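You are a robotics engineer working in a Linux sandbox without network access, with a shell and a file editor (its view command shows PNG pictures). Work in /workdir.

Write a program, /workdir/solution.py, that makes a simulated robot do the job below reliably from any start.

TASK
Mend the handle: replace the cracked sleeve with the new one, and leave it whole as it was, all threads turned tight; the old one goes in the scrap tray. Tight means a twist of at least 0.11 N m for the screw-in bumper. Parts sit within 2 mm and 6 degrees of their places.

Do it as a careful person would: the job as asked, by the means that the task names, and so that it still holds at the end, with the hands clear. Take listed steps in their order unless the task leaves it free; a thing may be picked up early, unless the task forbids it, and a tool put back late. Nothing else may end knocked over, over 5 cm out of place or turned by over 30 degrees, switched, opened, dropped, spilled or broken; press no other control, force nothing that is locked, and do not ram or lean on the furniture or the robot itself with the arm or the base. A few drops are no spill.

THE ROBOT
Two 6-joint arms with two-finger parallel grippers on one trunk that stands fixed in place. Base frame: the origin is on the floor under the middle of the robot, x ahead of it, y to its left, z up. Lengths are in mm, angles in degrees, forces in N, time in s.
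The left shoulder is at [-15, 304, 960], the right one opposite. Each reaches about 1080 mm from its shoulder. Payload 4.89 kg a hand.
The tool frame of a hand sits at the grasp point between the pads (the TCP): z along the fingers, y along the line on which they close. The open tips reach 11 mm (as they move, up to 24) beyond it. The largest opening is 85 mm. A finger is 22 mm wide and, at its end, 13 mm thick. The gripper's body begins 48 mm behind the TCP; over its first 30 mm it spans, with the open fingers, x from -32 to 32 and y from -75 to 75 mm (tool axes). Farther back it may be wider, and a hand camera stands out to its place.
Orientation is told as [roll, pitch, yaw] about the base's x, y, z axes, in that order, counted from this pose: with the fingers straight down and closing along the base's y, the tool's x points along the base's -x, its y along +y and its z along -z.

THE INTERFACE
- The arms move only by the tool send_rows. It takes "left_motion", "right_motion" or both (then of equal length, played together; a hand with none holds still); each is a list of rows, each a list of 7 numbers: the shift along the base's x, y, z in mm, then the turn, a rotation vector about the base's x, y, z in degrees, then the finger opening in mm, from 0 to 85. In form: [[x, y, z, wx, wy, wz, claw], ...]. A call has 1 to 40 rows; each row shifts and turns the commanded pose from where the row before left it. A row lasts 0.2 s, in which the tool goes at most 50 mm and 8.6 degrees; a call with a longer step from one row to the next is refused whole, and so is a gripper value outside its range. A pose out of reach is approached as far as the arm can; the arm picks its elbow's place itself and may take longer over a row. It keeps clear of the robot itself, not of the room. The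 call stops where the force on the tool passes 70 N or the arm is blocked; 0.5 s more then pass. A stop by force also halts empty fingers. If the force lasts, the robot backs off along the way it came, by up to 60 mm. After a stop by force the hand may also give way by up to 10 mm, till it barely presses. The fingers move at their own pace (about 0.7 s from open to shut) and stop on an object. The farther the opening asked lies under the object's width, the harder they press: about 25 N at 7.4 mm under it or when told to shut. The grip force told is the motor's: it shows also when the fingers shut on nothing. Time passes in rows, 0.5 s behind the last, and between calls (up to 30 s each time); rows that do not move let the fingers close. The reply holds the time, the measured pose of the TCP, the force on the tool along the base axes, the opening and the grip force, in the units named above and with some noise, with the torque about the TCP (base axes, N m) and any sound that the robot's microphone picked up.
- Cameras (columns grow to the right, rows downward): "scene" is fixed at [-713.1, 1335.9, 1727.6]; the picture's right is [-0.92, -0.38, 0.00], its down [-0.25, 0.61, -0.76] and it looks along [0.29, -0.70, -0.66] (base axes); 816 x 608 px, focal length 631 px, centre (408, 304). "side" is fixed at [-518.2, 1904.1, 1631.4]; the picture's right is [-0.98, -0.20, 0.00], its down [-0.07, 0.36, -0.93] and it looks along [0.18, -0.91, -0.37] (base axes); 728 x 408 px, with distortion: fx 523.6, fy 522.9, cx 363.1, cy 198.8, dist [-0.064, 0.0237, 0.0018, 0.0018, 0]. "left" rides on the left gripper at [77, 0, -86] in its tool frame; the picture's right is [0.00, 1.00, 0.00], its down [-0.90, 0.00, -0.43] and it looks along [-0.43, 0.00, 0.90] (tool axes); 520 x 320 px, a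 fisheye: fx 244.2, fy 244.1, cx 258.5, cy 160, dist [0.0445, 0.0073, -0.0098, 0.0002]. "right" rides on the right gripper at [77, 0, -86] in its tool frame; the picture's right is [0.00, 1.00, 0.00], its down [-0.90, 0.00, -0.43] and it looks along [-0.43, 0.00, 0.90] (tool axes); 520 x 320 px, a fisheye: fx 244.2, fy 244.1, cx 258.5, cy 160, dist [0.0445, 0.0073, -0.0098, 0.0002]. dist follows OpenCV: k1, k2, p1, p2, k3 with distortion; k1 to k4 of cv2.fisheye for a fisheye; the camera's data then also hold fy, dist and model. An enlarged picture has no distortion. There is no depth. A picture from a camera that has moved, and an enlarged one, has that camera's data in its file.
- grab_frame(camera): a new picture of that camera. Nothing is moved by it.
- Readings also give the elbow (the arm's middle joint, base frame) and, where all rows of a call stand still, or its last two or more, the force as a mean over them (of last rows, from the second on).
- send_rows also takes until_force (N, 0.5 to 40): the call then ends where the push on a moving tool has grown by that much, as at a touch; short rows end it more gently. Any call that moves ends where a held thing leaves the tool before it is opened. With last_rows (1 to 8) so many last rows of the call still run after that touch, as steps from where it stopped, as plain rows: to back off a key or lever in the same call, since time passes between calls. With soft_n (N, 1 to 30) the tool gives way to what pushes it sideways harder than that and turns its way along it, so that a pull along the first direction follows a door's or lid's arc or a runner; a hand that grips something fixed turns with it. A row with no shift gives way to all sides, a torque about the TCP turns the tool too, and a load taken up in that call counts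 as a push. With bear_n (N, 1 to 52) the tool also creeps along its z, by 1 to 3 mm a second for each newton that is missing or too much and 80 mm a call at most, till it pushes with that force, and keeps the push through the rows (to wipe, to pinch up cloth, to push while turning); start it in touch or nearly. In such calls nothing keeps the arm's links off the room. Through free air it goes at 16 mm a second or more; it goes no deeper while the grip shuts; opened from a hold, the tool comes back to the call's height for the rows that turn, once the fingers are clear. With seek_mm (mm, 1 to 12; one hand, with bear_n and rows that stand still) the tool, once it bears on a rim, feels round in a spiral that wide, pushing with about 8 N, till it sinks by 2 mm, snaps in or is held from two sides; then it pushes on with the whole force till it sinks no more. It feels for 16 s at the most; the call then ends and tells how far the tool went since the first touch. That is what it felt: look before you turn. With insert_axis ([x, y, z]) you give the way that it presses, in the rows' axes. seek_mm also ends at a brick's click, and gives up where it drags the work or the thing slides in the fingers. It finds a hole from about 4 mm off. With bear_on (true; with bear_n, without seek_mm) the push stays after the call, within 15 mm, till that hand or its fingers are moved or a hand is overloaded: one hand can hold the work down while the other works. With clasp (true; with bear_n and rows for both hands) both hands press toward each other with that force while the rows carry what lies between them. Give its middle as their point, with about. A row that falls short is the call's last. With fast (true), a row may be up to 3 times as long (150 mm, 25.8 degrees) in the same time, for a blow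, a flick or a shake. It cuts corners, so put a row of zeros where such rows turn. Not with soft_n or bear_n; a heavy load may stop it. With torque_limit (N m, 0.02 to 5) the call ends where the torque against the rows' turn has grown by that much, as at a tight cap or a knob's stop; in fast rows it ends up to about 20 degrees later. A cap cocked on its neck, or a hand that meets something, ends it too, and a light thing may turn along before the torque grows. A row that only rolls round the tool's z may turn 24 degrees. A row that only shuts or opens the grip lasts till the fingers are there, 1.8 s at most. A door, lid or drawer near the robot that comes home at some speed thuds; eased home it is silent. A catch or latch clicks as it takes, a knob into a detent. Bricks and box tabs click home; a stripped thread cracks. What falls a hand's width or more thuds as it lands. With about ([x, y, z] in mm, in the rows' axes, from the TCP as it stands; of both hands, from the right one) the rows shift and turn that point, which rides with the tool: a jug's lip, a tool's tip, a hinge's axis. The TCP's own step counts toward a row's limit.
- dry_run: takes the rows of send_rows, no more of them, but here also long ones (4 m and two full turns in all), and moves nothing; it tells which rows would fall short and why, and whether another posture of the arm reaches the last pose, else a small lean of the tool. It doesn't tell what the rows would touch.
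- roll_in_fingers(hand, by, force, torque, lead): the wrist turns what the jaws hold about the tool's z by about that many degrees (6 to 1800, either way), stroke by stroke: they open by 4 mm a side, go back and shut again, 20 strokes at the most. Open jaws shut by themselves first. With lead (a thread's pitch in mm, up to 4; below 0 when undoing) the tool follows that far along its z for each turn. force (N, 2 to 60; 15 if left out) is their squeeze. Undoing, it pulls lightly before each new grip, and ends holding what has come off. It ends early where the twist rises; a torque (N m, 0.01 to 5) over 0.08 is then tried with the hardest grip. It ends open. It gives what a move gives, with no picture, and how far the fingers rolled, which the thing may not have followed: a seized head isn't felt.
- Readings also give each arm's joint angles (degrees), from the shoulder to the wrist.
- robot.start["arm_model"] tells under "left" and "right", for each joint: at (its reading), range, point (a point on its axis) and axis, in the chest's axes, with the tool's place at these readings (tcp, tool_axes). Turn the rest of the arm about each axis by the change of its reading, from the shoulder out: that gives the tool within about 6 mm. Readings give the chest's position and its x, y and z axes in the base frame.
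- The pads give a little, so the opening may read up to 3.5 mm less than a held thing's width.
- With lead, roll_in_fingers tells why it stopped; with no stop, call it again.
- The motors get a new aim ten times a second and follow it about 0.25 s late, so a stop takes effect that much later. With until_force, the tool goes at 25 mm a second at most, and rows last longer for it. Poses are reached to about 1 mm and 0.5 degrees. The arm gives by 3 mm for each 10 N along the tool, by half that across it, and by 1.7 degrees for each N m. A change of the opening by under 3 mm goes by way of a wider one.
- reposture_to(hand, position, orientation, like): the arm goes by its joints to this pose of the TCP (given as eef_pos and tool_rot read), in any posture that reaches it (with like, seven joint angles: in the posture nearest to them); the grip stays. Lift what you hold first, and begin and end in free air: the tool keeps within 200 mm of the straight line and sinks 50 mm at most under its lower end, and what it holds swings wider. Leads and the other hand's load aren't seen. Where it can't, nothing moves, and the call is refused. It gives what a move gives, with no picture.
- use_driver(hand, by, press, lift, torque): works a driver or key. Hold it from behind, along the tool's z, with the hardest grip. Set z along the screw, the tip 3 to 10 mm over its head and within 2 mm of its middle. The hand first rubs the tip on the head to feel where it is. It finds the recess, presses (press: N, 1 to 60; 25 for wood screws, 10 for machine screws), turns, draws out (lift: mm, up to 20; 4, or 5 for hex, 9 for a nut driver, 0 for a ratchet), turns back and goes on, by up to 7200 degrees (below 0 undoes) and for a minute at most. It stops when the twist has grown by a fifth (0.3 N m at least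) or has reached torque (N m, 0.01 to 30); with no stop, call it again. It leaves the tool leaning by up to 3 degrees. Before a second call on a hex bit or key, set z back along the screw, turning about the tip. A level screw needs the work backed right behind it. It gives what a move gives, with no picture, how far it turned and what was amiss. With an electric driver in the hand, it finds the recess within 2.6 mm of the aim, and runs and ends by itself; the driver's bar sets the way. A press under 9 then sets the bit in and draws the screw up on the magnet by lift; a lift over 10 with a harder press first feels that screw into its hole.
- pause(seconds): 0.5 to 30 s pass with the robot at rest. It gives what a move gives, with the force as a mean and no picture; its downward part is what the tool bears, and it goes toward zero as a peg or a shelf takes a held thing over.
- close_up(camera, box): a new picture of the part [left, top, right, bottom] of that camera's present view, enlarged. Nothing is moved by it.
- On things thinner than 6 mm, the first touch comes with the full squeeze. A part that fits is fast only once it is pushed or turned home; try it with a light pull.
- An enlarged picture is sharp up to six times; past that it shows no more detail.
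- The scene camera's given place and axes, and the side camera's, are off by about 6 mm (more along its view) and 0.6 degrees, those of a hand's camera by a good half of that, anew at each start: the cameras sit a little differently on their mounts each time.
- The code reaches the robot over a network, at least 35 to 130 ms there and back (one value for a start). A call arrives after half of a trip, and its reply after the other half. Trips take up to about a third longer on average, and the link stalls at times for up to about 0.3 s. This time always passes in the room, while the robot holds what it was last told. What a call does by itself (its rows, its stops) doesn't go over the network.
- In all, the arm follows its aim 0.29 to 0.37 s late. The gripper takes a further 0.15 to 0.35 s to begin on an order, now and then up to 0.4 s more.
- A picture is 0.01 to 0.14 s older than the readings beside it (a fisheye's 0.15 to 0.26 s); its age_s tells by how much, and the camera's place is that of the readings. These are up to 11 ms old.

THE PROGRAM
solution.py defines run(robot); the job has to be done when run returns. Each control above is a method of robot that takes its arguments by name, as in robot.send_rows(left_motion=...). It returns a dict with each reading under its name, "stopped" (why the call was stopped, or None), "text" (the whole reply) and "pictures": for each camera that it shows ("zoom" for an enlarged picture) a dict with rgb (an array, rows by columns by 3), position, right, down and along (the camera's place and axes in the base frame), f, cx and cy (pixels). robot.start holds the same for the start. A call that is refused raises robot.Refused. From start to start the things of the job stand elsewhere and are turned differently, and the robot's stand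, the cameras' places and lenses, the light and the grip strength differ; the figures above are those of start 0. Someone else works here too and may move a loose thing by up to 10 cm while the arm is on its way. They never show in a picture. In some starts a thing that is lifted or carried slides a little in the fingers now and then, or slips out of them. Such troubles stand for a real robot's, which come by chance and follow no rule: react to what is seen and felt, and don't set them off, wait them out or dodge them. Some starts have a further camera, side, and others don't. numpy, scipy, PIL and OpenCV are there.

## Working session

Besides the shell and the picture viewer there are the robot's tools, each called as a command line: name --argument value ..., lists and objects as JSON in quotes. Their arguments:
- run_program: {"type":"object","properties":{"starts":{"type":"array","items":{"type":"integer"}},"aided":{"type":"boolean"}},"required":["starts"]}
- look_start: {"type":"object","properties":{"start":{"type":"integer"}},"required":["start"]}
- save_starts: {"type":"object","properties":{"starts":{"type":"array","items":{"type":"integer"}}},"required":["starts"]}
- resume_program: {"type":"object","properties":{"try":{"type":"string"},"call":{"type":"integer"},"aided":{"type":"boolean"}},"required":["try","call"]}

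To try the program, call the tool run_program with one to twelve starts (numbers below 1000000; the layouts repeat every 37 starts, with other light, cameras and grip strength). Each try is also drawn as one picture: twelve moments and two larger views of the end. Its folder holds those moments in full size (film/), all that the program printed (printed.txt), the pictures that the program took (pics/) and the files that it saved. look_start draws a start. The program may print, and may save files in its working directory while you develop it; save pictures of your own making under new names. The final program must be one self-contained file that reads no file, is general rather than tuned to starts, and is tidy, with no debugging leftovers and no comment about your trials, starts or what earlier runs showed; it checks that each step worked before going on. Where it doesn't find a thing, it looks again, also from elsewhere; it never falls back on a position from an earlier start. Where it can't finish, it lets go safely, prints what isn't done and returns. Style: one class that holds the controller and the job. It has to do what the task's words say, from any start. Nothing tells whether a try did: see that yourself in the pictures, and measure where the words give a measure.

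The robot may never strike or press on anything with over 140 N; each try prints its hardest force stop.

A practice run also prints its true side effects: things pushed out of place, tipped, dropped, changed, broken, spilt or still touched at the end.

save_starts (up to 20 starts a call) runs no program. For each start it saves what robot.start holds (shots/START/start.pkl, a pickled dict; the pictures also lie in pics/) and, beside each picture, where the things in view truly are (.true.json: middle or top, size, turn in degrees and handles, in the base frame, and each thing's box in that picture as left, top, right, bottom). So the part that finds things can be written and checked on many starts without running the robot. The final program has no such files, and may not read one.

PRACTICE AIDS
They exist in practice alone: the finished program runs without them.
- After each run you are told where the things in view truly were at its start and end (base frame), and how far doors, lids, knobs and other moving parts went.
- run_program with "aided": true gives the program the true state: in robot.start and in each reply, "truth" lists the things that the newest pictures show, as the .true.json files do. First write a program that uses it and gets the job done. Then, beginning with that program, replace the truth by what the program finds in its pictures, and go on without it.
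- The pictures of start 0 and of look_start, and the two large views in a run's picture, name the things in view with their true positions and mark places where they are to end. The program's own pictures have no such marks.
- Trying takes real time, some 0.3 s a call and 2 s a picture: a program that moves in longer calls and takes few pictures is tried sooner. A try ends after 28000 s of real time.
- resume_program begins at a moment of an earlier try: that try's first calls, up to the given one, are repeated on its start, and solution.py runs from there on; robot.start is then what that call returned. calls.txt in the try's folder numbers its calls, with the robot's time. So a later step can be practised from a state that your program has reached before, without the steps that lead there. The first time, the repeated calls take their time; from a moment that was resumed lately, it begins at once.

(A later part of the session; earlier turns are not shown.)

```bash
cd /workdir; cat > summ2.py <<'E'
import json,glob,pickle,sys,numpy as np
names={}
for s in range(37):
    th={}
    for f in glob.glob(f'shots/{s}/pics/*.true.json'):
        for t in json.load(open(f))['things']: th[t['name']]=t
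    d=pickle.load(open(f'shots/{s}/start.pkl','rb'))
    for n,t in th.items(): names.setdefault((n,tuple(t['size']),str(t.get('foot_top_z'))),[]).append(s)
    def c(n):
        t=th.get(n)
        return None if t is None else np.array(t.get('centre',t.get('top')))
    h=c('cracked sleeve'); y=th['cracked sleeve']['yaw']
    a=np.radians(y+90); R=np.array([[np.cos(a),np.sin(a)],[-np.sin(a),np.cos(a)]])
    rel=lambda n: None if c(n) is None else (R@(c(n)-h)[:2]).round()
    print(s,len(d['pictures']),'H',h,y,'sleeve',c('sleeve'),rel('sleeve'),'tray',c('scrap tray'),rel('scrap tray'),th.get('scrap tray',{}).get('yaw'),'board',rel('joint parts board'),'L',np.round(d['left_eef_pos']),'R',np.round(d['right_eef_pos']))
for k,v in names.items(): print(k,len(v))
E
python3 summ2.py
```

```text
0 4 H [ 733. -310.  818.] -90.0 sleeve [ 824. -313.  772.] [91. -3.] tray [ 763. -450.  744.] [  30. -140.] -90.0 board [-130.  320.] L [ 474.   -9. 1101.] R [ 332. -337. 1121.]
1 4 H [844. 264. 818.] -45.0 sleeve [852. 138. 772.] [-83. -95.] tray [964. 186. 744.] [  30. -140.] -45.0 board [-131.  320.] L [ 502.  400. 1181.] R [ 473.  -25. 1138.]
2 4 H [ 783. -310.  818.] -90.0 sleeve [ 926. -356.  772.] [143. -46.] tray [ 697. -398.  744.] [-86. -88.] -50.0 board None L [ 387.  -26. 1184.] R [ 402. -392. 1164.]
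3 4 H [808. 370. 818.] -45.0 sleeve [981. 225. 772.] [  20. -225.] tray [734. 211. 754.] [-165.  -60.] -133.0 board [-130.  320.] L [ 560.  571. 1105.] R [ 559.   45. 1078.]
4 4 H [808. 299. 818.] -45.0 sleeve [906. 279. 772.] [ 55. -83.] tray [701. 194. 744.] [-150.    1.] 134.0 board [-130.  320.] L [ 526.  494. 1120.] R [ 475.   11. 1098.]
5 4 H [773. 334. 818.] -45.0 sleeve [665. 317. 772.] [-88.  64.] tray [809. 146. 744.] [-107. -158.] 122.0 board [-129.  320.] L [ 588.  524. 1098.] R [ 475.  -19. 1127.]
6 4 H [ 733. -360.  818.] -90.0 sleeve [ 638. -435.  772.] [-95. -75.] tray [ 763. -500.  744.] [  30. -140.] -90.0 board [-130.  320.] L [ 473.  -41. 1161.] R [ 390. -402. 1142.]
7 4 H [879. 299. 818.] -45.0 sleeve [1045.  297.  772.] [ 116. -119.] tray [882.  76. 744.] [-156. -160.] 120.0 board [-130.  320.] L [ 526.  496. 1148.] R [ 474.  -23. 1170.]
8 4 H [879. 299. 818.] -45.0 sleeve [757. 273. 772.] [-105.   68.] tray [924. 128. 744.] [ -89. -153.] -164.0 board [-130.  320.] L [ 592.  484. 1093.] R [ 473.  -43. 1140.]
9 4 H [773. 334. 818.] -45.0 sleeve [742. 187. 772.] [-126.  -82.] tray [868. 226. 744.] [  -9. -144.] -17.0 board [-129.  320.] L [ 572.  567. 1142.] R [ 474.  -19. 1110.]
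10 4 H [808. 370. 818.] -45.0 sleeve [804. 224. 772.] [-106. -100.] tray [928. 292. 744.] [  30. -140.] -45.0 board [-130.  320.] L [ 515.  581. 1076.] R [ 560.    5. 1089.]
11 4 H [808. 370. 818.] -45.0 sleeve [757. 166. 772.] [-180. -108.] tray [928. 292. 744.] [  30. -140.] -45.0 board [-130.  320.] L [ 554.  504. 1177.] R [ 474.   20. 1176.]
12 4 H [ 683. -360.  818.] -90.0 sleeve [ 813. -305.  772.] [130.  55.] tray [ 521. -456.  754.] [-162.  -96.] 161.0 board [-130.  320.] L [ 559.  -36. 1088.] R [ 386. -406. 1127.]
13 4 H [773. 334. 818.] -45.0 sleeve [804. 112. 772.] [-135. -179.] tray [868. 366. 744.] [ 90. -45.] -134.0 board [-129.  320.] L [ 452.  499. 1116.] R [ 472.  -46. 1138.]
14 4 H [ 683. -360.  818.] -90.0 sleeve [ 565. -422.  772.] [-118.  -62.] tray [ 713. -500.  744.] [  30. -140.] -90.0 board [-130.  320.] L [ 469.  -68. 1086.] R [ 373. -416. 1096.]
15 4 H [879. 299. 818.] -45.0 sleeve [952. 109. 772.] [ -83. -186.] tray [815. 162. 744.] [-142.  -52.] 168.0 board [-130.  320.] L [ 459.  323. 1139.] R [ 555.  -80. 1116.]
16 4 H [844. 264. 818.] -45.0 sleeve [694. 230. 772.] [-130.   82.] tray [937. 128. 744.] [ -30. -162.] -139.0 board [-131.  320.] L [ 479.  365. 1160.] R [ 548. -118. 1141.]
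17 4 H [808. 370. 818.] -45.0 sleeve [682. 290. 772.] [-146.   33.] tray [867. 221. 744.] [ -64. -147.] 13.0 board [-130.  320.] L [ 403.  463. 1139.] R [ 473.   32. 1131.]
18 4 H [737. 370. 818.] -45.0 sleeve [724. 206. 772.] [-125. -107.] tray [818. 250. 744.] [ -28. -142.] -135.0 board [-130.  320.] L [ 470.  458. 1077.] R [ 475.    8. 1153.]
19 4 H [808. 299. 818.] -45.0 sleeve [761. 215. 772.] [-93. -26.] tray [902. 185. 744.] [ -14. -147.] 86.0 board [-130.  320.] L [ 446.  341. 1169.] R [ 474.  -18. 1138.]
20 4 H [844. 264. 818.] -45.0 sleeve [772. 205. 772.] [-93.   9.] tray [901. 102. 744.] [ -74. -155.] -79.0 board [-131.  320.] L [ 583.  386. 1114.] R [ 559.  -54. 1091.]
21 4 H [808. 370. 818.] -45.0 sleeve [743. 302. 772.] [-94.  -2.] tray [928. 292. 744.] [  30. -140.] -45.0 board [-130.  320.] L [ 540.  513. 1077.] R [ 473.   -0. 1156.]
22 4 H [844. 334. 818.] -45.0 sleeve [877. 151. 772.] [-106. -153.] tray [964. 257. 744.] [  30. -139.] -45.0 board [-130.  321.] L [ 556.  507. 1151.] R [ 474.   -6. 1123.]
23 4 H [ 733. -360.  818.] -90.0 sleeve [ 593. -322.  772.] [-140.   38.] tray [ 725. -499.  744.] [  -8. -139.] 71.0 board [-130.  320.] L [ 474.    6. 1120.] R [ 365. -425. 1171.]
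24 4 H [773. 334. 818.] -45.0 sleeve [891. 325. 772.] [ 77. -90.] tray [680. 269. 744.] [-112.   20.] -16.0 board [-129.  320.] L [ 428.  447. 1092.] R [ 473.  -30. 1104.]
25 4 H [844. 264. 818.] -45.0 sleeve [872.  -7. 772.] [-172. -211.] tray [850. 123. 744.] [ -95. -104.] -133.0 board None L [ 479.  294. 1182.] R [ 388.  -29. 1183.]
26 4 H [773. 334. 818.] -45.0 sleeve [863. 124. 772.] [ -85. -212.] tray [701. 251. 744.] [-110.   -8.] 114.0 board [-129.  320.] L [ 446.  438. 1134.] R [ 472.  -38. 1118.]
27 4 H [ 733. -360.  818.] -90.0 sleeve [ 599. -501.  772.] [-134. -141.] tray [ 583. -367.  754.] [-150.   -7.] 111.0 board [-130.  320.] L [ 559.  -39. 1088.] R [ 394. -466. 1112.]
28 4 H [844. 264. 818.] -45.0 sleeve [962. 294. 772.] [105. -62.] tray [934. 131. 744.] [ -30. -158.] -45.0 board [-131.  320.] L [ 575.  508. 1115.] R [ 473.  -32. 1175.]
29 4 H [808. 370. 818.] -45.0 sleeve [852. 155. 772.] [-121. -183.] tray [724. 250. 744.] [-144.  -25.] -115.0 board [-130.  320.] L [ 498.  427. 1159.] R [ 475.  -17. 1148.]
30 4 H [844. 264. 818.] -45.0 sleeve [893. 121. 772.] [ -66. -136.] tray [964. 186. 744.] [  30. -140.] -45.0 board [-131.  320.] L [ 512.  351. 1103.] R [ 546. -126. 1157.]
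31 4 H [ 733. -360.  818.] -90.0 sleeve [ 780. -235.  772.] [ 47. 125.] tray [ 718. -511.  744.] [ -15. -151.] -179.0 board [-130.  320.] L [ 474.  -12. 1137.] R [ 388. -406. 1147.]
32 4 H [ 683. -360.  818.] -90.0 sleeve [ 564. -427.  772.] [-119.  -67.] tray [ 676. -479.  744.] [  -7. -119.] -180.0 board [-130.  320.] L [ 382.  -71. 1140.] R [ 343. -443. 1086.]
33 4 H [844. 264. 818.] -45.0 sleeve [701. 190. 772.] [-153.   49.] tray [964. 186. 744.] [  30. -140.] -45.0 board [-131.  320.] L [ 465.  417. 1147.] R [ 556.  -68. 1088.]
34 4 H [737. 370. 818.] -45.0 sleeve [830. 401. 772.] [ 88. -44.] tray [728. 210. 744.] [-120. -107.] 12.0 board [-130.  320.] L [ 482.  491. 1095.] R [ 474.   20. 1132.]
35 4 H [844. 264. 818.] -45.0 sleeve [780. 161. 772.] [-118.  -28.] tray [928.  87. 744.] [ -66. -185.] 164.0 board [-131.  320.] L [ 592.  435. 1172.] R [ 470.  -64. 1160.]
36 4 H [844. 334. 818.] -45.0 sleeve [809. 220. 772.] [-105.  -56.] tray [964. 257. 744.] [  30. -139.] -45.0 board [-130.  321.] L [ 479.  474. 1088.] R [ 470.  -62. 1170.]
('sleeve', (31.0, 31.0, 64.0), '[740.0, 804.0]') 37
('black stitch ring', (31.0, 31.0, 6.0), '[850.0, 856.0]') 21
('cream butt cap', (31.0, 31.0, 25.0), '[860.0, 885.0]') 37
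('screw-in bumper', (26.0, 26.0, 52.0), '[849.0, 900.0]') 37
('cracked sleeve', (31.0, 31.0, 64.0), '[786.0, 850.0]') 37
('scrap tray', (94.0, 114.0), 'None') 34
('nickel joint pin', (9.0, 9.0, 76.0), '[750.0, 826.0]') 36
('brass joint ring', (23.0, 23.0, 4.0), '[758.0, 762.0]') 36
('black joint ring', (23.0, 23.0, 4.0), '[758.0, 762.0]') 36
('red joint protector', (22.0, 22.0, 48.0), '[750.0, 798.0]') 36
('cream joint collar', (23.0, 23.0, 16.0), '[758.0, 774.0]') 36
('joint parts board', (324.0, 64.0, 30.0), '[740.0, 770.0]') 35
('purple stitch ring', (23.0, 23.0, 6.0), '[758.0, 764.0]') 33
('red trim ring', (31.0, 31.0, 4.0), '[856.0, 860.0]') 1
('scrap tray', (100.0, 120.0, 28.0), '[740.0, 768.0]') 3
('pin joint leaflet', (420.0, 193.0, 265.0), '[740.0, 1005.0]') 7
('blue chalk box', (52.0, 27.0, 23.0), '[740.0, 763.0]') 14
('green tip tin', (48.0, 48.0, 17.0), '[740.0, 757.0]') 9
```

look_start --start 3

```text
clock: 0.0
left_eef_pos: [560.2, 571.4, 1104.8]
left_tool_rot: [-0.1, 0.0, -0.1]
left_contact_force: [-0.2, -0.2, -0.5]
left_wrist_torque: [0.0, 0.0, 0.0]
left_finger_gap: 85.1
left_grip_force: 0.1
left_joint angles: [-31.7, 2.2, 0.0, 93.2, 95.4, 90.0, -31.7]
left_elbow: [77.8, 422.1, 1387.3]
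right_eef_pos: [558.9, 44.7, 1077.8]
right_tool_rot: [0.0, 0.0, 0.0]
right_contact_force: [0.8, -0.9, -0.2]
right_wrist_torque: [-0.03, -0.02, 0.0]
right_finger_gap: 85.4
right_grip_force: 0.0
right_joint angles: [31.6, 24.6, 0.0, 69.3, 94.0, 90.0, 31.6]
right_elbow: [205.8, -321.8, 1346.5]
chest position: [0.4, 0.3, 959.8]
chest axes: [[1.0, 0.0, 0.0], [0.0, 1.0, 0.0], [0.0, 0.0, 1.0]]
pictures: runs/003_start3/pics/000_scene.png, runs/003_start3/pics/000_right.png, runs/003_start3/pics/000_left.png, runs/003_start3/pics/000_side.png
```

```bash
cd /workdir; mkdir -p v; cat > mont.py <<'E'
import sys,cv2,numpy as np
def mont(ims,cols,out,scale=1,labels=None):
    ims=[cv2.imread(i) if isinstance(i,str) else i for i in ims]
    ims=[cv2.resize(i,None,fx=scale,fy=scale,interpolation=cv2.INTER_CUBIC if scale>1 else cv2.INTER_AREA) for i in ims]
    h=max(i.shape[0] for i in ims); w=max(i.shape[1] for i in ims)
    rows=(len(ims)+cols-1)//cols
    M=np.zeros((rows*h,cols*w,3),np.uint8)
    for k,i in enumerate(ims):
        r,c=divmod(k,cols); M[r*h:r*h+i.shape[0],c*w:c*w+i.shape[1]]=i
        if labels: cv2.putText(M,str(labels[k]),(c*w+4,r*h+16),0,0.5,(0,255,255),1,cv2.LINE_AA)
    cv2.imwrite(out,M)
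if __name__=='__main__':
    import os
    mont(sys.argv[4:],int(sys.argv[2]),sys.argv[1],float(sys.argv[3]),[os.path.basename(f) for f in sys.argv[4:]])
E
python3 mont.py v/a.png 3 1.2 shots/{0,1,2,3,7,12}/pics/000_{left,right}.png; python3 mont.py v/b.png 2 1 shots/{0,1,2,3}/pics/000_scene.png
```

```text
(no output)
```

View /workdir/v/a.png

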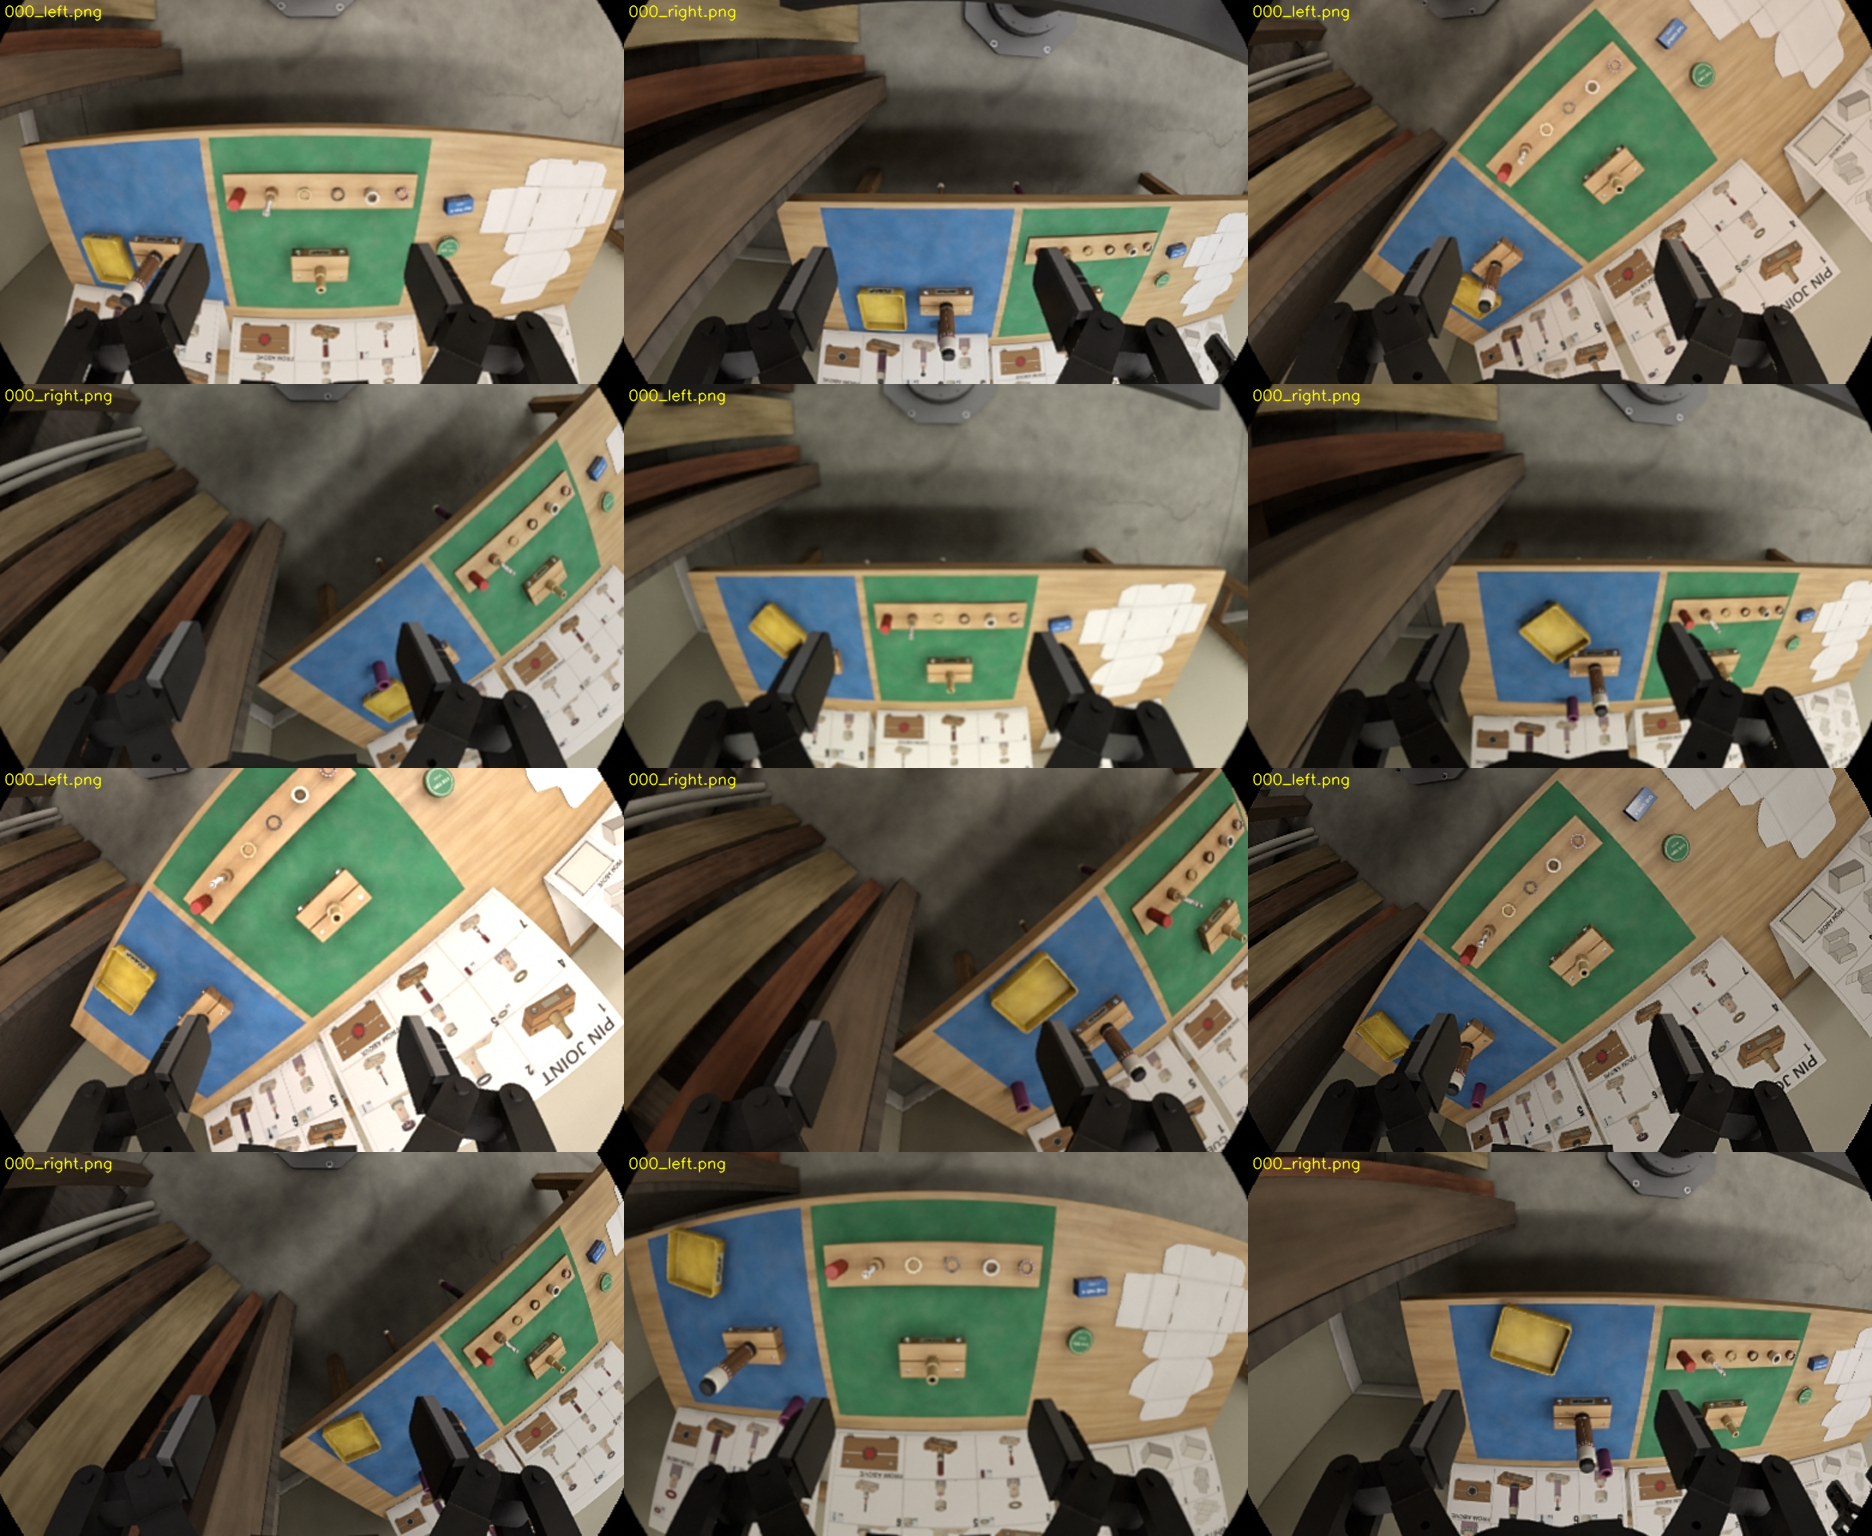

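View /workdir/v/b.png

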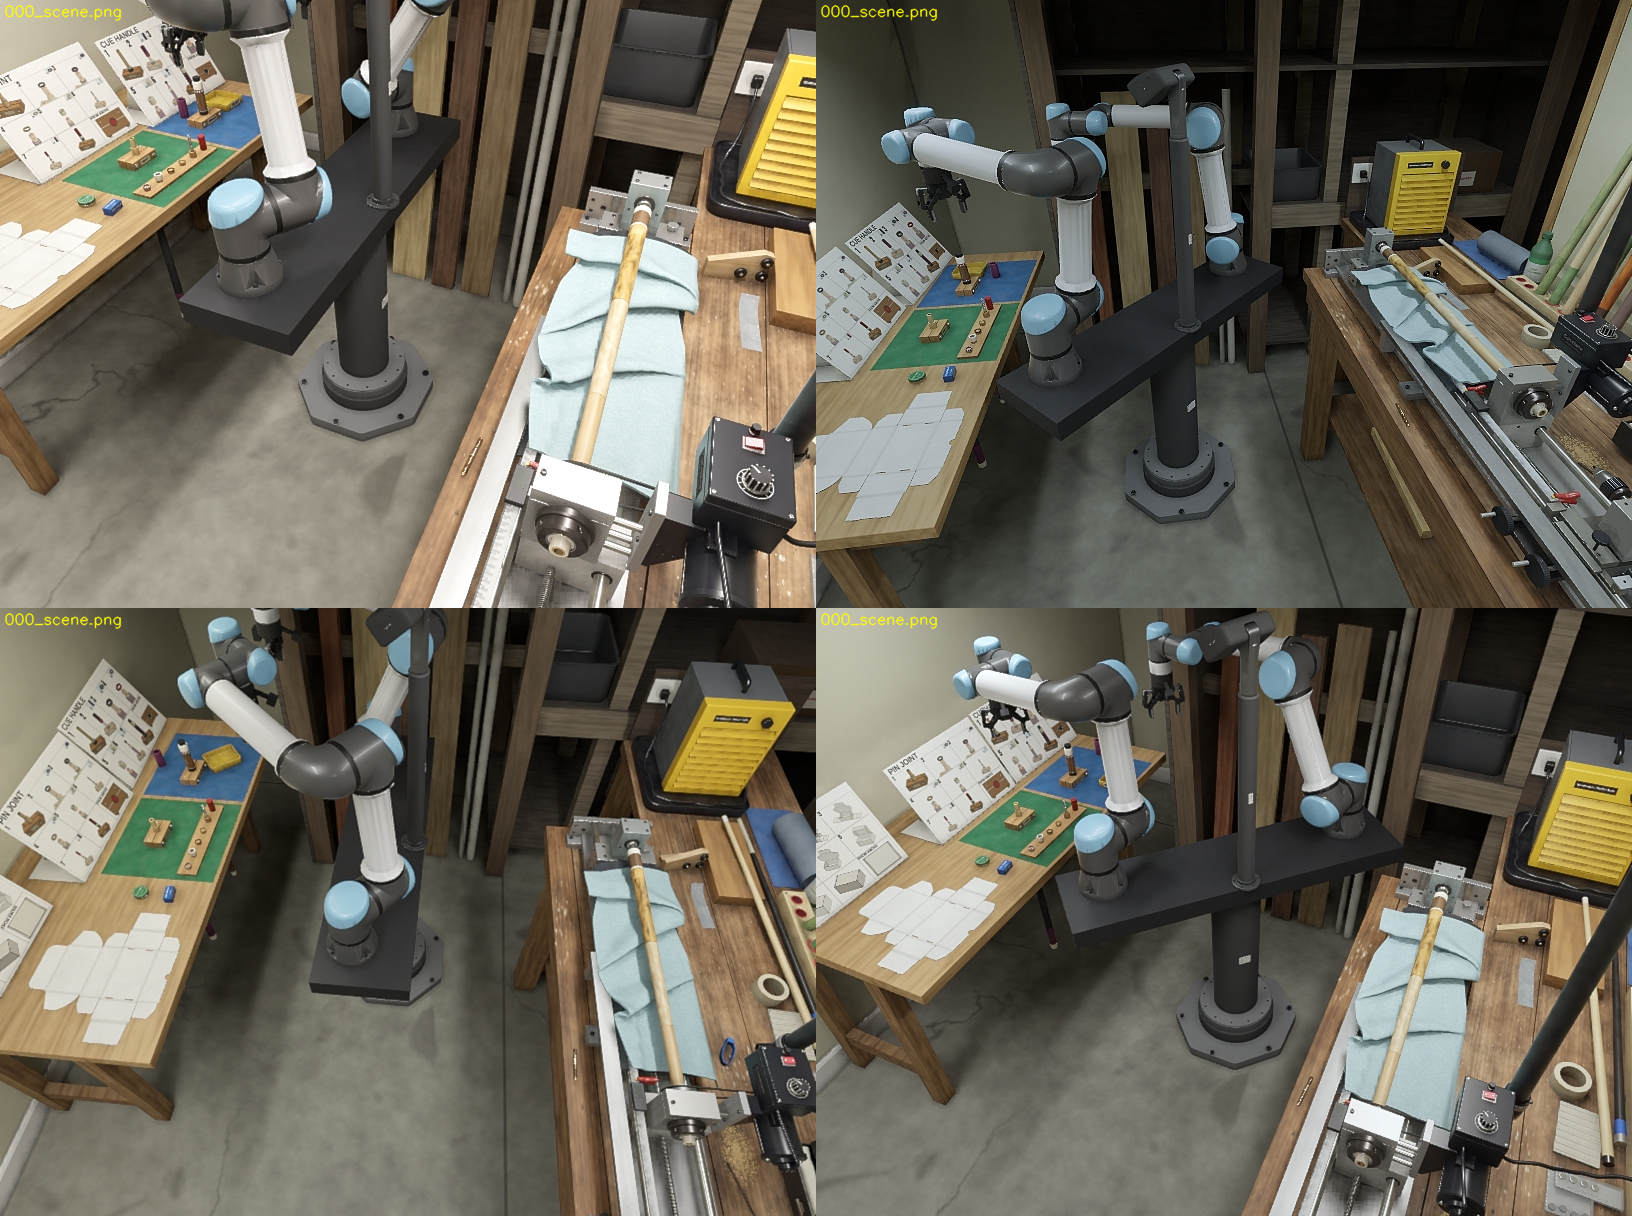

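```bash
cd /workdir; cat > solution.py <<'E'
import numpy as np, cv2, json, pickle
from scipy.spatial.transform import Rotation as Rot
def save(r,name):
    for k,p in r['pictures'].items():
        print(name,k,p['rgb'].shape,{a:b for a,b in p.items() if a!='rgb'})
def run(robot):
    s=robot.start
    print([k for k in s]); print(s.get('arm_model')); print([m for m in dir(robot) if not m.startswith('_')])
    print(s['truth'])
    r=robot.close_up(camera='scene',box=[70,0,270,150]); save(r,'a'); print(r['text'])
    r=robot.close_up(camera='scene',box=[170,60,250,140]); save(r,'a')
    r=robot.close_up(camera='side',box=[120,120,230,210]); save(r,'a')
    # look at leaflet
    r=robot.send_rows(right_motion=[[25,0,-5,0,-4,0,85]]*10); print(r['text']); save(r,'m')
    r=robot.grab_frame(camera='right'); save(r,'g'); print(r['text'])
    r=robot.close_up(camera='right',box=[130,0,390,200]); save(r,'z')
    r=robot.close_up(camera='right',box=[160,100,360,260]); save(r,'z')
    print(robot.dry_run(right_motion=[[150,0,-100,0,40,0,85]])['text'])
E
```

```text
(no output)
```

run_program --starts '[0]' --aided true

```text
start 0: the program ran to its end; ended at 4 s after 8 calls; force stops 0; side effects: none; picture: runs/004_start0/film.png
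truly, at the start (base frame, mm): sleeve middle [824.0, -313.0, 772.0], turned -81.0 degrees; black stitch ring middle [733.0, -310.0, 853.0], turned -90.0 degrees; cream butt cap middle [733.0, -310.0, 872.0], turned -90.0 degrees; screw-in bumper middle [733.0, -310.0, 875.0], turned -90.0 degrees; cracked sleeve middle [733.0, -310.0, 818.0], turned -90.0 degrees; scrap tray top [763.0, -450.0, 744.0], turned -90.0 degrees; nickel joint pin middle [603.0, -71.0, 788.0], turned -90.0 degrees; brass joint ring middle [603.0, -17.0, 760.0], turned -90.0 degrees; black joint ring middle [603.0, 37.0, 760.0], turned -90.0 degrees; red joint protector middle [603.0, -125.0, 774.0], turned -90.0 degrees; cream joint collar middle [603.0, 91.0, 766.0], turned -90.0 degrees; joint parts board middle [603.0, 10.0, 755.0], turned -90.0 degrees; purple stitch ring middle [603.0, 145.0, 761.0], turned -90.0 degrees
truly, at the end (base frame, mm): sleeve middle [824.0, -313.0, 772.0], turned -81.0 degrees; black stitch ring middle [733.0, -310.0, 853.0], turned -90.0 degrees; red trim ring middle [733.0, -310.0, 858.0], turned -90.0 degrees; cream butt cap middle [733.0, -310.0, 872.0], turned -90.0 degrees; screw-in bumper middle [733.0, -310.0, 875.0], turned -90.0 degrees; cracked sleeve middle [733.0, -310.0, 818.0], turned -90.0 degrees; scrap tray top [763.0, -450.0, 744.0], turned -90.0 degrees; nickel joint pin middle [603.0, -71.0, 788.0], turned -90.0 degrees; red joint protector middle [603.0, -125.0, 774.0], turned -90.0 degrees; brass joint ring middle [603.0, -17.0, 760.0], turned -90.0 degrees; black joint ring middle [603.0, 37.0, 760.0], turned -90.0 degrees; cream joint collar middle [603.0, 91.0, 766.0], turned -90.0 degrees; joint parts board middle [603.0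, 10.0, 755.0], turned -90.0 degrees; scrap tray middle [763.0, -450.0, 754.0], turned -90.0 degrees; purple stitch ring middle [603.0, 145.0, 761.0], turned -90.0 degrees
t_top_z': [758.0, 764.0]}]
a zoom (608, 816, 3) {'position': array([-713.1, 1335.9, 1727.6]), 'right': array([-0.9248, -0.3805,  0.    ]), 'down': array([-0.2493,  0.6058, -0.7555]), 'along': array([ 0.2875, -0.6987, -0.6551]), 'f': 2558.0, 'cx': 1372.7, 'cy': 1232.2, 'age_s': 0.086}
4.05 times; it has an f, cx and cy of its own
a zoom (608, 816, 3) {'position': array([-713.1, 1335.9, 1727.6]), 'right': array([-0.9248, -0.3805,  0.    ]), 'down': array([-0.2493,  0.6058, -0.7555]), 'along': array([ 0.2875, -0.6987, -0.6551]), 'f': 4796.2, 'cx': 1912.8, 'cy': 1854.4, 'age_s': 0.103}
a zoom (409, 728, 3) {'position': array([-518.2, 1904.1, 1631.4]), 'right': array([-0.9801, -0.1987,  0.    ]), 'down': array([-0.0729,  0.3597, -0.9302]), 'along': array([ 0.1849, -0.9117, -0.367 ]), 'f': 2334.8, 'cx': 1214.0, 'cy': 358.6, 'age_s': 0.1}
clock: 3.2
left_eef_pos: [474.0, -9.2, 1100.8]
left_tool_rot: [0.1, 0.1, -0.1]
left_contact_force: [0.5, 0.3, 0.3]
left_wrist_torque: [0.03, 0.0, -0.01]
left_finger_gap: 85.3
left_grip_force: 0.0
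left_joint angles: [33.1, 12.3, 0.0, 82.3, 94.7, 90.0, 33.1]
left_elbow: [133.3, 367.2, 1374.2]
right_eef_pos: [581.9, -337.4, 1070.3]
right_tool_rot: [-0.2, -39.8, 0.0]
right_contact_force: [0.4, 0.4, -0.4]
right_wrist_torque: [-0.03, 0.0, 0.03]
right_finger_gap: 85.3
right_grip_force: 0.1
right_joint angles: [-7.9, -9.5, 0.0, 127.8, 157.9, 85.2, -6.0]
right_elbow: [-6.6, -404.7, 1379.9]
right joints allow a turn about the tool's z of: [180.0, -160.0]
chest position: [0.8, 1.1, 959.6]
chest axes: [[1.0, 0.0001, 0.0], [-0.0001, 1.0, 0.0], [0.0, 0.0, 1.0]]
g right (320, 520, 3) {'position': array([ 469. , -336.4, 1087.7]), 'right': array([ 0.0046,  1.    , -0.0026]), 'down': array([4.173e-01, 5.000e-04, 9.088e-01]), 'along': array([ 0.9088, -0.0052, -0.4172]), 'f': 244.2, 'cx': 258.5, 'cy': 160.0, 'fy': 244.1, 'dist': array([ 0.0445,  0.0073, -0.0098,  0.0002]), 'model': 'fisheye', 'age_s': 0.189}
taken
z zoom (520, 520, 3) {'position': array([ 469. , -336.4, 1087.7]), 'right': array([ 0.0044,  1.    , -0.0024]), 'down': array([4.166e-01, 4.000e-04, 9.092e-01]), 'along': array([ 0.9092, -0.005 , -0.4165]), 'f': 385.2, 'cx': 256.1, 'cy': 385.6, 'age_s': 0.209}
z zoom (520, 520, 3) {'position': array([ 469. , -336.4, 1087.6]), 'right': array([ 0.0044,  1.    , -0.0023]), 'down': array([4.164e-01, 4.000e-04, 9.093e-01]), 'along': array([ 0.9092, -0.0049, -0.4163]), 'f': 573.1, 'cx': 255.5, 'cy': 205.1, 'age_s': 0.196}
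every row is in reach
```

```bash
cd /workdir; ls -R runs/004_start0 | head -60; cat runs/004_start0/calls.txt; head -c 5000 runs/004_start0/printed.txt
```

```text
runs/004_start0:
calls.txt
film
film.png
pics
printed.txt
solution.py

runs/004_start0/film:
00_0s.png
01_0s.png
02_0s.png
03_0s.png
04_0s.png
05_0s.png
06_4s.png
07_4s.png
08_4s.png
09_4s.png
10_4s.png
11_4s.png

runs/004_start0/pics:
000_left.json
000_left.png
000_right.json
000_right.png
000_scene.json
000_scene.png
000_side.json
000_side.png
001_zoom.json
001_zoom.png
002_zoom.json
002_zoom.png
003_zoom.json
003_zoom.png
005_right.json
005_right.png
006_zoom.json
006_zoom.png
007_zoom.json
007_zoom.png
1 0.2 s close_up
2 0.3 s close_up
3 0.5 s close_up
4 3.2 s send_rows
5 3.3 s grab_frame
6 3.4 s close_up
7 3.5 s close_up
8 3.6 s dry_run
['stopped', 'text', 'clock', 'left_eef_pos', 'left_tool_rot', 'left_contact_force', 'left_wrist_torque', 'left_finger_gap', 'left_grip_force', 'left_joint angles', 'left_elbow', 'right_eef_pos', 'right_tool_rot', 'right_contact_force', 'right_wrist_torque', 'right_finger_gap', 'right_grip_force', 'right_joint angles', 'right_elbow', 'chest position', 'chest axes', 'truth', 'pictures', 'arm_model']
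{'left': {'at': [33.07, 12.34, 0.0, 82.33, 94.68, 90.0, 33.07], 'range': [[-170.0, 170.0], [-95.0, 112.0], [0.0, 0.0], [2.0, 164.0], [-66.0, 273.0], [-170.0, 170.0], [-175.0, 175.0]], 'point': [[60.0, 420.0, 0.0], [-15.3, 304.4, 0.0], [-15.3, 304.4, 0.0], [132.3, 364.6, 415.2], [459.7, 151.4, 383.2], [390.4, 44.9, 383.2], [474.2, -9.6, 283.2]], 'axis': [[0.0, 0.0, -1.0], [0.5457, 0.838, 0.0], [0.0, 0.0, 0.0], [0.5457, 0.838, 0.0], [-0.5457, -0.838, 0.0], [0.838, -0.5457, 0.0], [0.0, 0.0001, 1.0]], 'slides': [False, False, False, False, False, False, False], 'tcp': [474.2, -9.6, 141.2], 'tool_axes': [[-1.0, 0.0, 0.0], [0.0, 1.0, -0.0001], [0.0, -0.0001, -1.0]]}, 'right': {'at': [-11.06, -33.76, 0.0, 116.55, 82.8, 89.99, -11.06], 'range': [[-170.0, 170.0], [-95.0, 112.0], [0.0, 0.0], [2.0, 164.0], [-66.0, 273.0], [-170.0, 170.0], [-175.0, 175.0]], 'point': [[60.0, -420.0, 0.0], [86.5, -284.6, 0.0], [86.5, -284.6, 0.0], [-170.4, -367.8, 353.3], [211.2, -442.4, 402.5], [235.6, -317.8, 402.5], [333.8, -337.0, 302.5]], 'axis': [[0.0, 0.0, 1.0], [0.1919, 0.9814, 0.0], [0.0, 0.0, 0.0], [0.1919, 0.9814, 0.0], [-0.1919, -0.9814, 0.0], [-0.9814, 0.1919, -0.0001], [0.0001, 0.0002, -1.0]], 'slides': [False, False, False, False, False, False, False], 'tcp': [333.8, -336.9, 160.5], 'tool_axes': [[-1.0, 0.0001, -0.0001], [0.0001, 1.0, 0.0002], [0.0001, 0.0002, -1.0]]}}
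['Refused', 'start']
[{'name': 'sleeve', 'centre': [824.0, -313.0, 772.0], 'size': [31.0, 31.0, 64.0], 'yaw': -81.0, 'tilt': 0, 'foot_top_z': [740.0, 804.0]}, {'name': 'black stitch ring', 'centre': [733.0, -310.0, 853.0], 'size': [31.0, 31.0, 6.0], 'yaw': -90.0, 'tilt': 0, 'foot_top_z': [850.0, 856.0]}, {'name': 'cream butt cap', 'centre': [733.0, -310.0, 872.0], 'size': [31.0, 31.0, 25.0], 'yaw': -90.0, 'tilt': 0, 'foot_top_z': [860.0, 885.0]}, {'name': 'screw-in bumper', 'centre': [733.0, -310.0, 875.0], 'size': [26.0, 26.0, 52.0], 'yaw': -90.0, 'tilt': 0, 'foot_top_z': [849.0, 900.0]}, {'name': 'cracked sleeve', 'centre': [733.0, -310.0, 818.0], 'size': [31.0, 31.0, 64.0], 'yaw': -90.0, 'tilt': 0, 'foot_top_z': [786.0, 850.0]}, {'name': 'scrap tray', 'top': [763.0, -450.0, 744.0], 'size': [94.0, 114.0], 'yaw': -90.0}, {'name': 'nickel joint pin', 'centre': [603.0, -71.0, 788.0], 'size': [9.0, 9.0, 76.0], 'yaw': -90.0, 'tilt': 0, 'foot_top_z': [750.0, 826.0]}, {'name': 'brass joint ring', 'centre': [603.0, -17.0, 760.0], 'size': [23.0, 23.0, 4.0], 'yaw': -90.0, 'tilt': 0, 'foot_top_z': [758.0, 762.0]}, {'name': 'black joint ring', 'centre': [603.0, 37.0, 760.0], 'size': [23.0, 23.0, 4.0], 'yaw': -90.0, 'tilt': 0, 'foot_top_z': [758.0, 762.0]}, {'name': 'red joint protector', 'centre': [603.0, -125.0, 774.0], 'size': [22.0, 22.0, 48.0], 'yaw': -90.0, 'tilt': 0, 'foot_top_z': [750.0, 798.0]}, {'name': 'cream joint collar', 'centre': [603.0, 91.0, 766.0], 'size': [23.0, 23.0, 16.0], 'yaw': -90.0, 'tilt': 0, 'foot_top_z': [758.0, 774.0]}, {'name': 'joint parts board', 'centre': [603.0, 10.0, 755.0], 'size': [324.0, 64.0, 30.0], 'yaw': -90.0, 'tilt': 0, 'foot_top_z': [740.0, 770.0]}, {'name': 'purple stitch ring', 'centre': [603.0, 145.0, 761.0], 'size': [23.0, 23.0, 6.0],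 'yaw': -90.0, 'tilt': 0, 'foot_top_z': [758.0, 764.0]}]
a zoom (608, 816, 3) {'position': array([-713.1, 1335.9, 1727.6]), 'right': array([-0.9248, -0.3805,  0.    ]), 'down': array([-0.2493,  0.6058, -0.7555]), 'along': array([ 0.2875, -0.6987, -0.6551]), 'f': 2558.0, 'cx': 1372.7, 'cy': 1232.2, 'age_s': 0.086}
4.05 times; it has an f, cx and cy of its own
a zoom (608, 816, 3) {'position': array([-713.1, 1335.9, 1727.6]), 'right': array([-0.9248, -0.3805,  0.    ]), 'down': array([-0.2493,  0.6058, -0.7555]), 'along': array([ 0.2875, -0.6987, -0.6551]), 'f': 4796.2, 'cx': 1912.8, 'cy': 1854.4, 'age_s': 0.103}
a zoom (409, 728, 3) {'position': array([-518.2, 1904.1, 1631.4]), 'right': array([-0.9801, -0.1987,  0.    ]), 'down': array([-0.0729,  0.3597, -0.9302]), 'along': array([ 0.1849, -0.9117, -0.367 ]), 'f': 2334.8, 'cx': 1214.0, 'cy': 358.6, 'age_s': 0.1}
clock: 3.2
left_eef_pos: [474.0, -9.2, 1100.8]
left_tool_rot: [0.1, 0.1, -0.1]
left_contact_force: [0.5, 0.3, 0.3]
left_wrist_torque: [0.03, 0.0, -0.01]
left_finger_gap: 85.3
left_grip_force: 0.0
left_joint angles: [33.1, 12.3, 0.0, 82.3, 94.7, 90.0, 33.1]
left_elbow: [133.3, 367.2, 1374.2]
right_eef_pos: [581.9, -337.4, 1070.3]
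right_tool_rot: [-0.2, -39.8, 0.0]
right_contact_force: [0.4, 0.4, -0.4]
right_wrist_torque: [-0.03, 0.0, 0.03]
right_finger_gap: 85.3
right_grip_force: 0.1
right_joint angles: [-7.9, -9.5, 0.0, 127.8, 157.9, 85.2, -6
```

View /workdir/runs/004_start0/film.png

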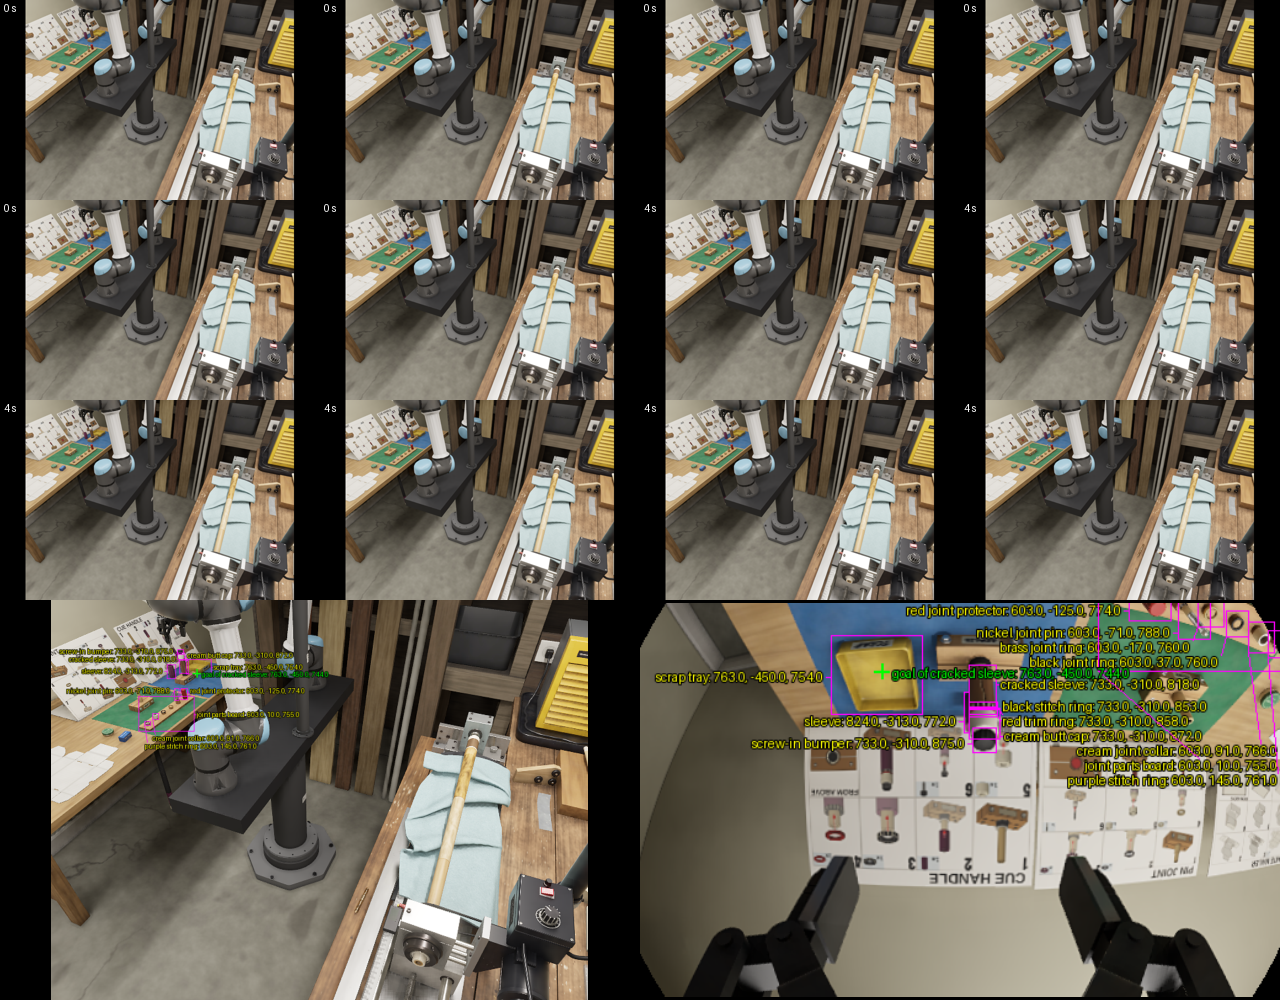

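```bash
cd /workdir; python3 - <<'E'
import cv2
from mont import mont
p='runs/004_start0/pics/'
a=[cv2.imread(p+f'00{i}_zoom.png') for i in (1,2)]
b=[cv2.resize(cv2.rotate(cv2.imread(p+f'00{i}_zoom.png'),cv2.ROTATE_180),None,fx=1.5,fy=1.5,interpolation=cv2.INTER_CUBIC) for i in (6,7)]
mont(a+b,2,'v/a.png')
E
```

```text
(no output)
```

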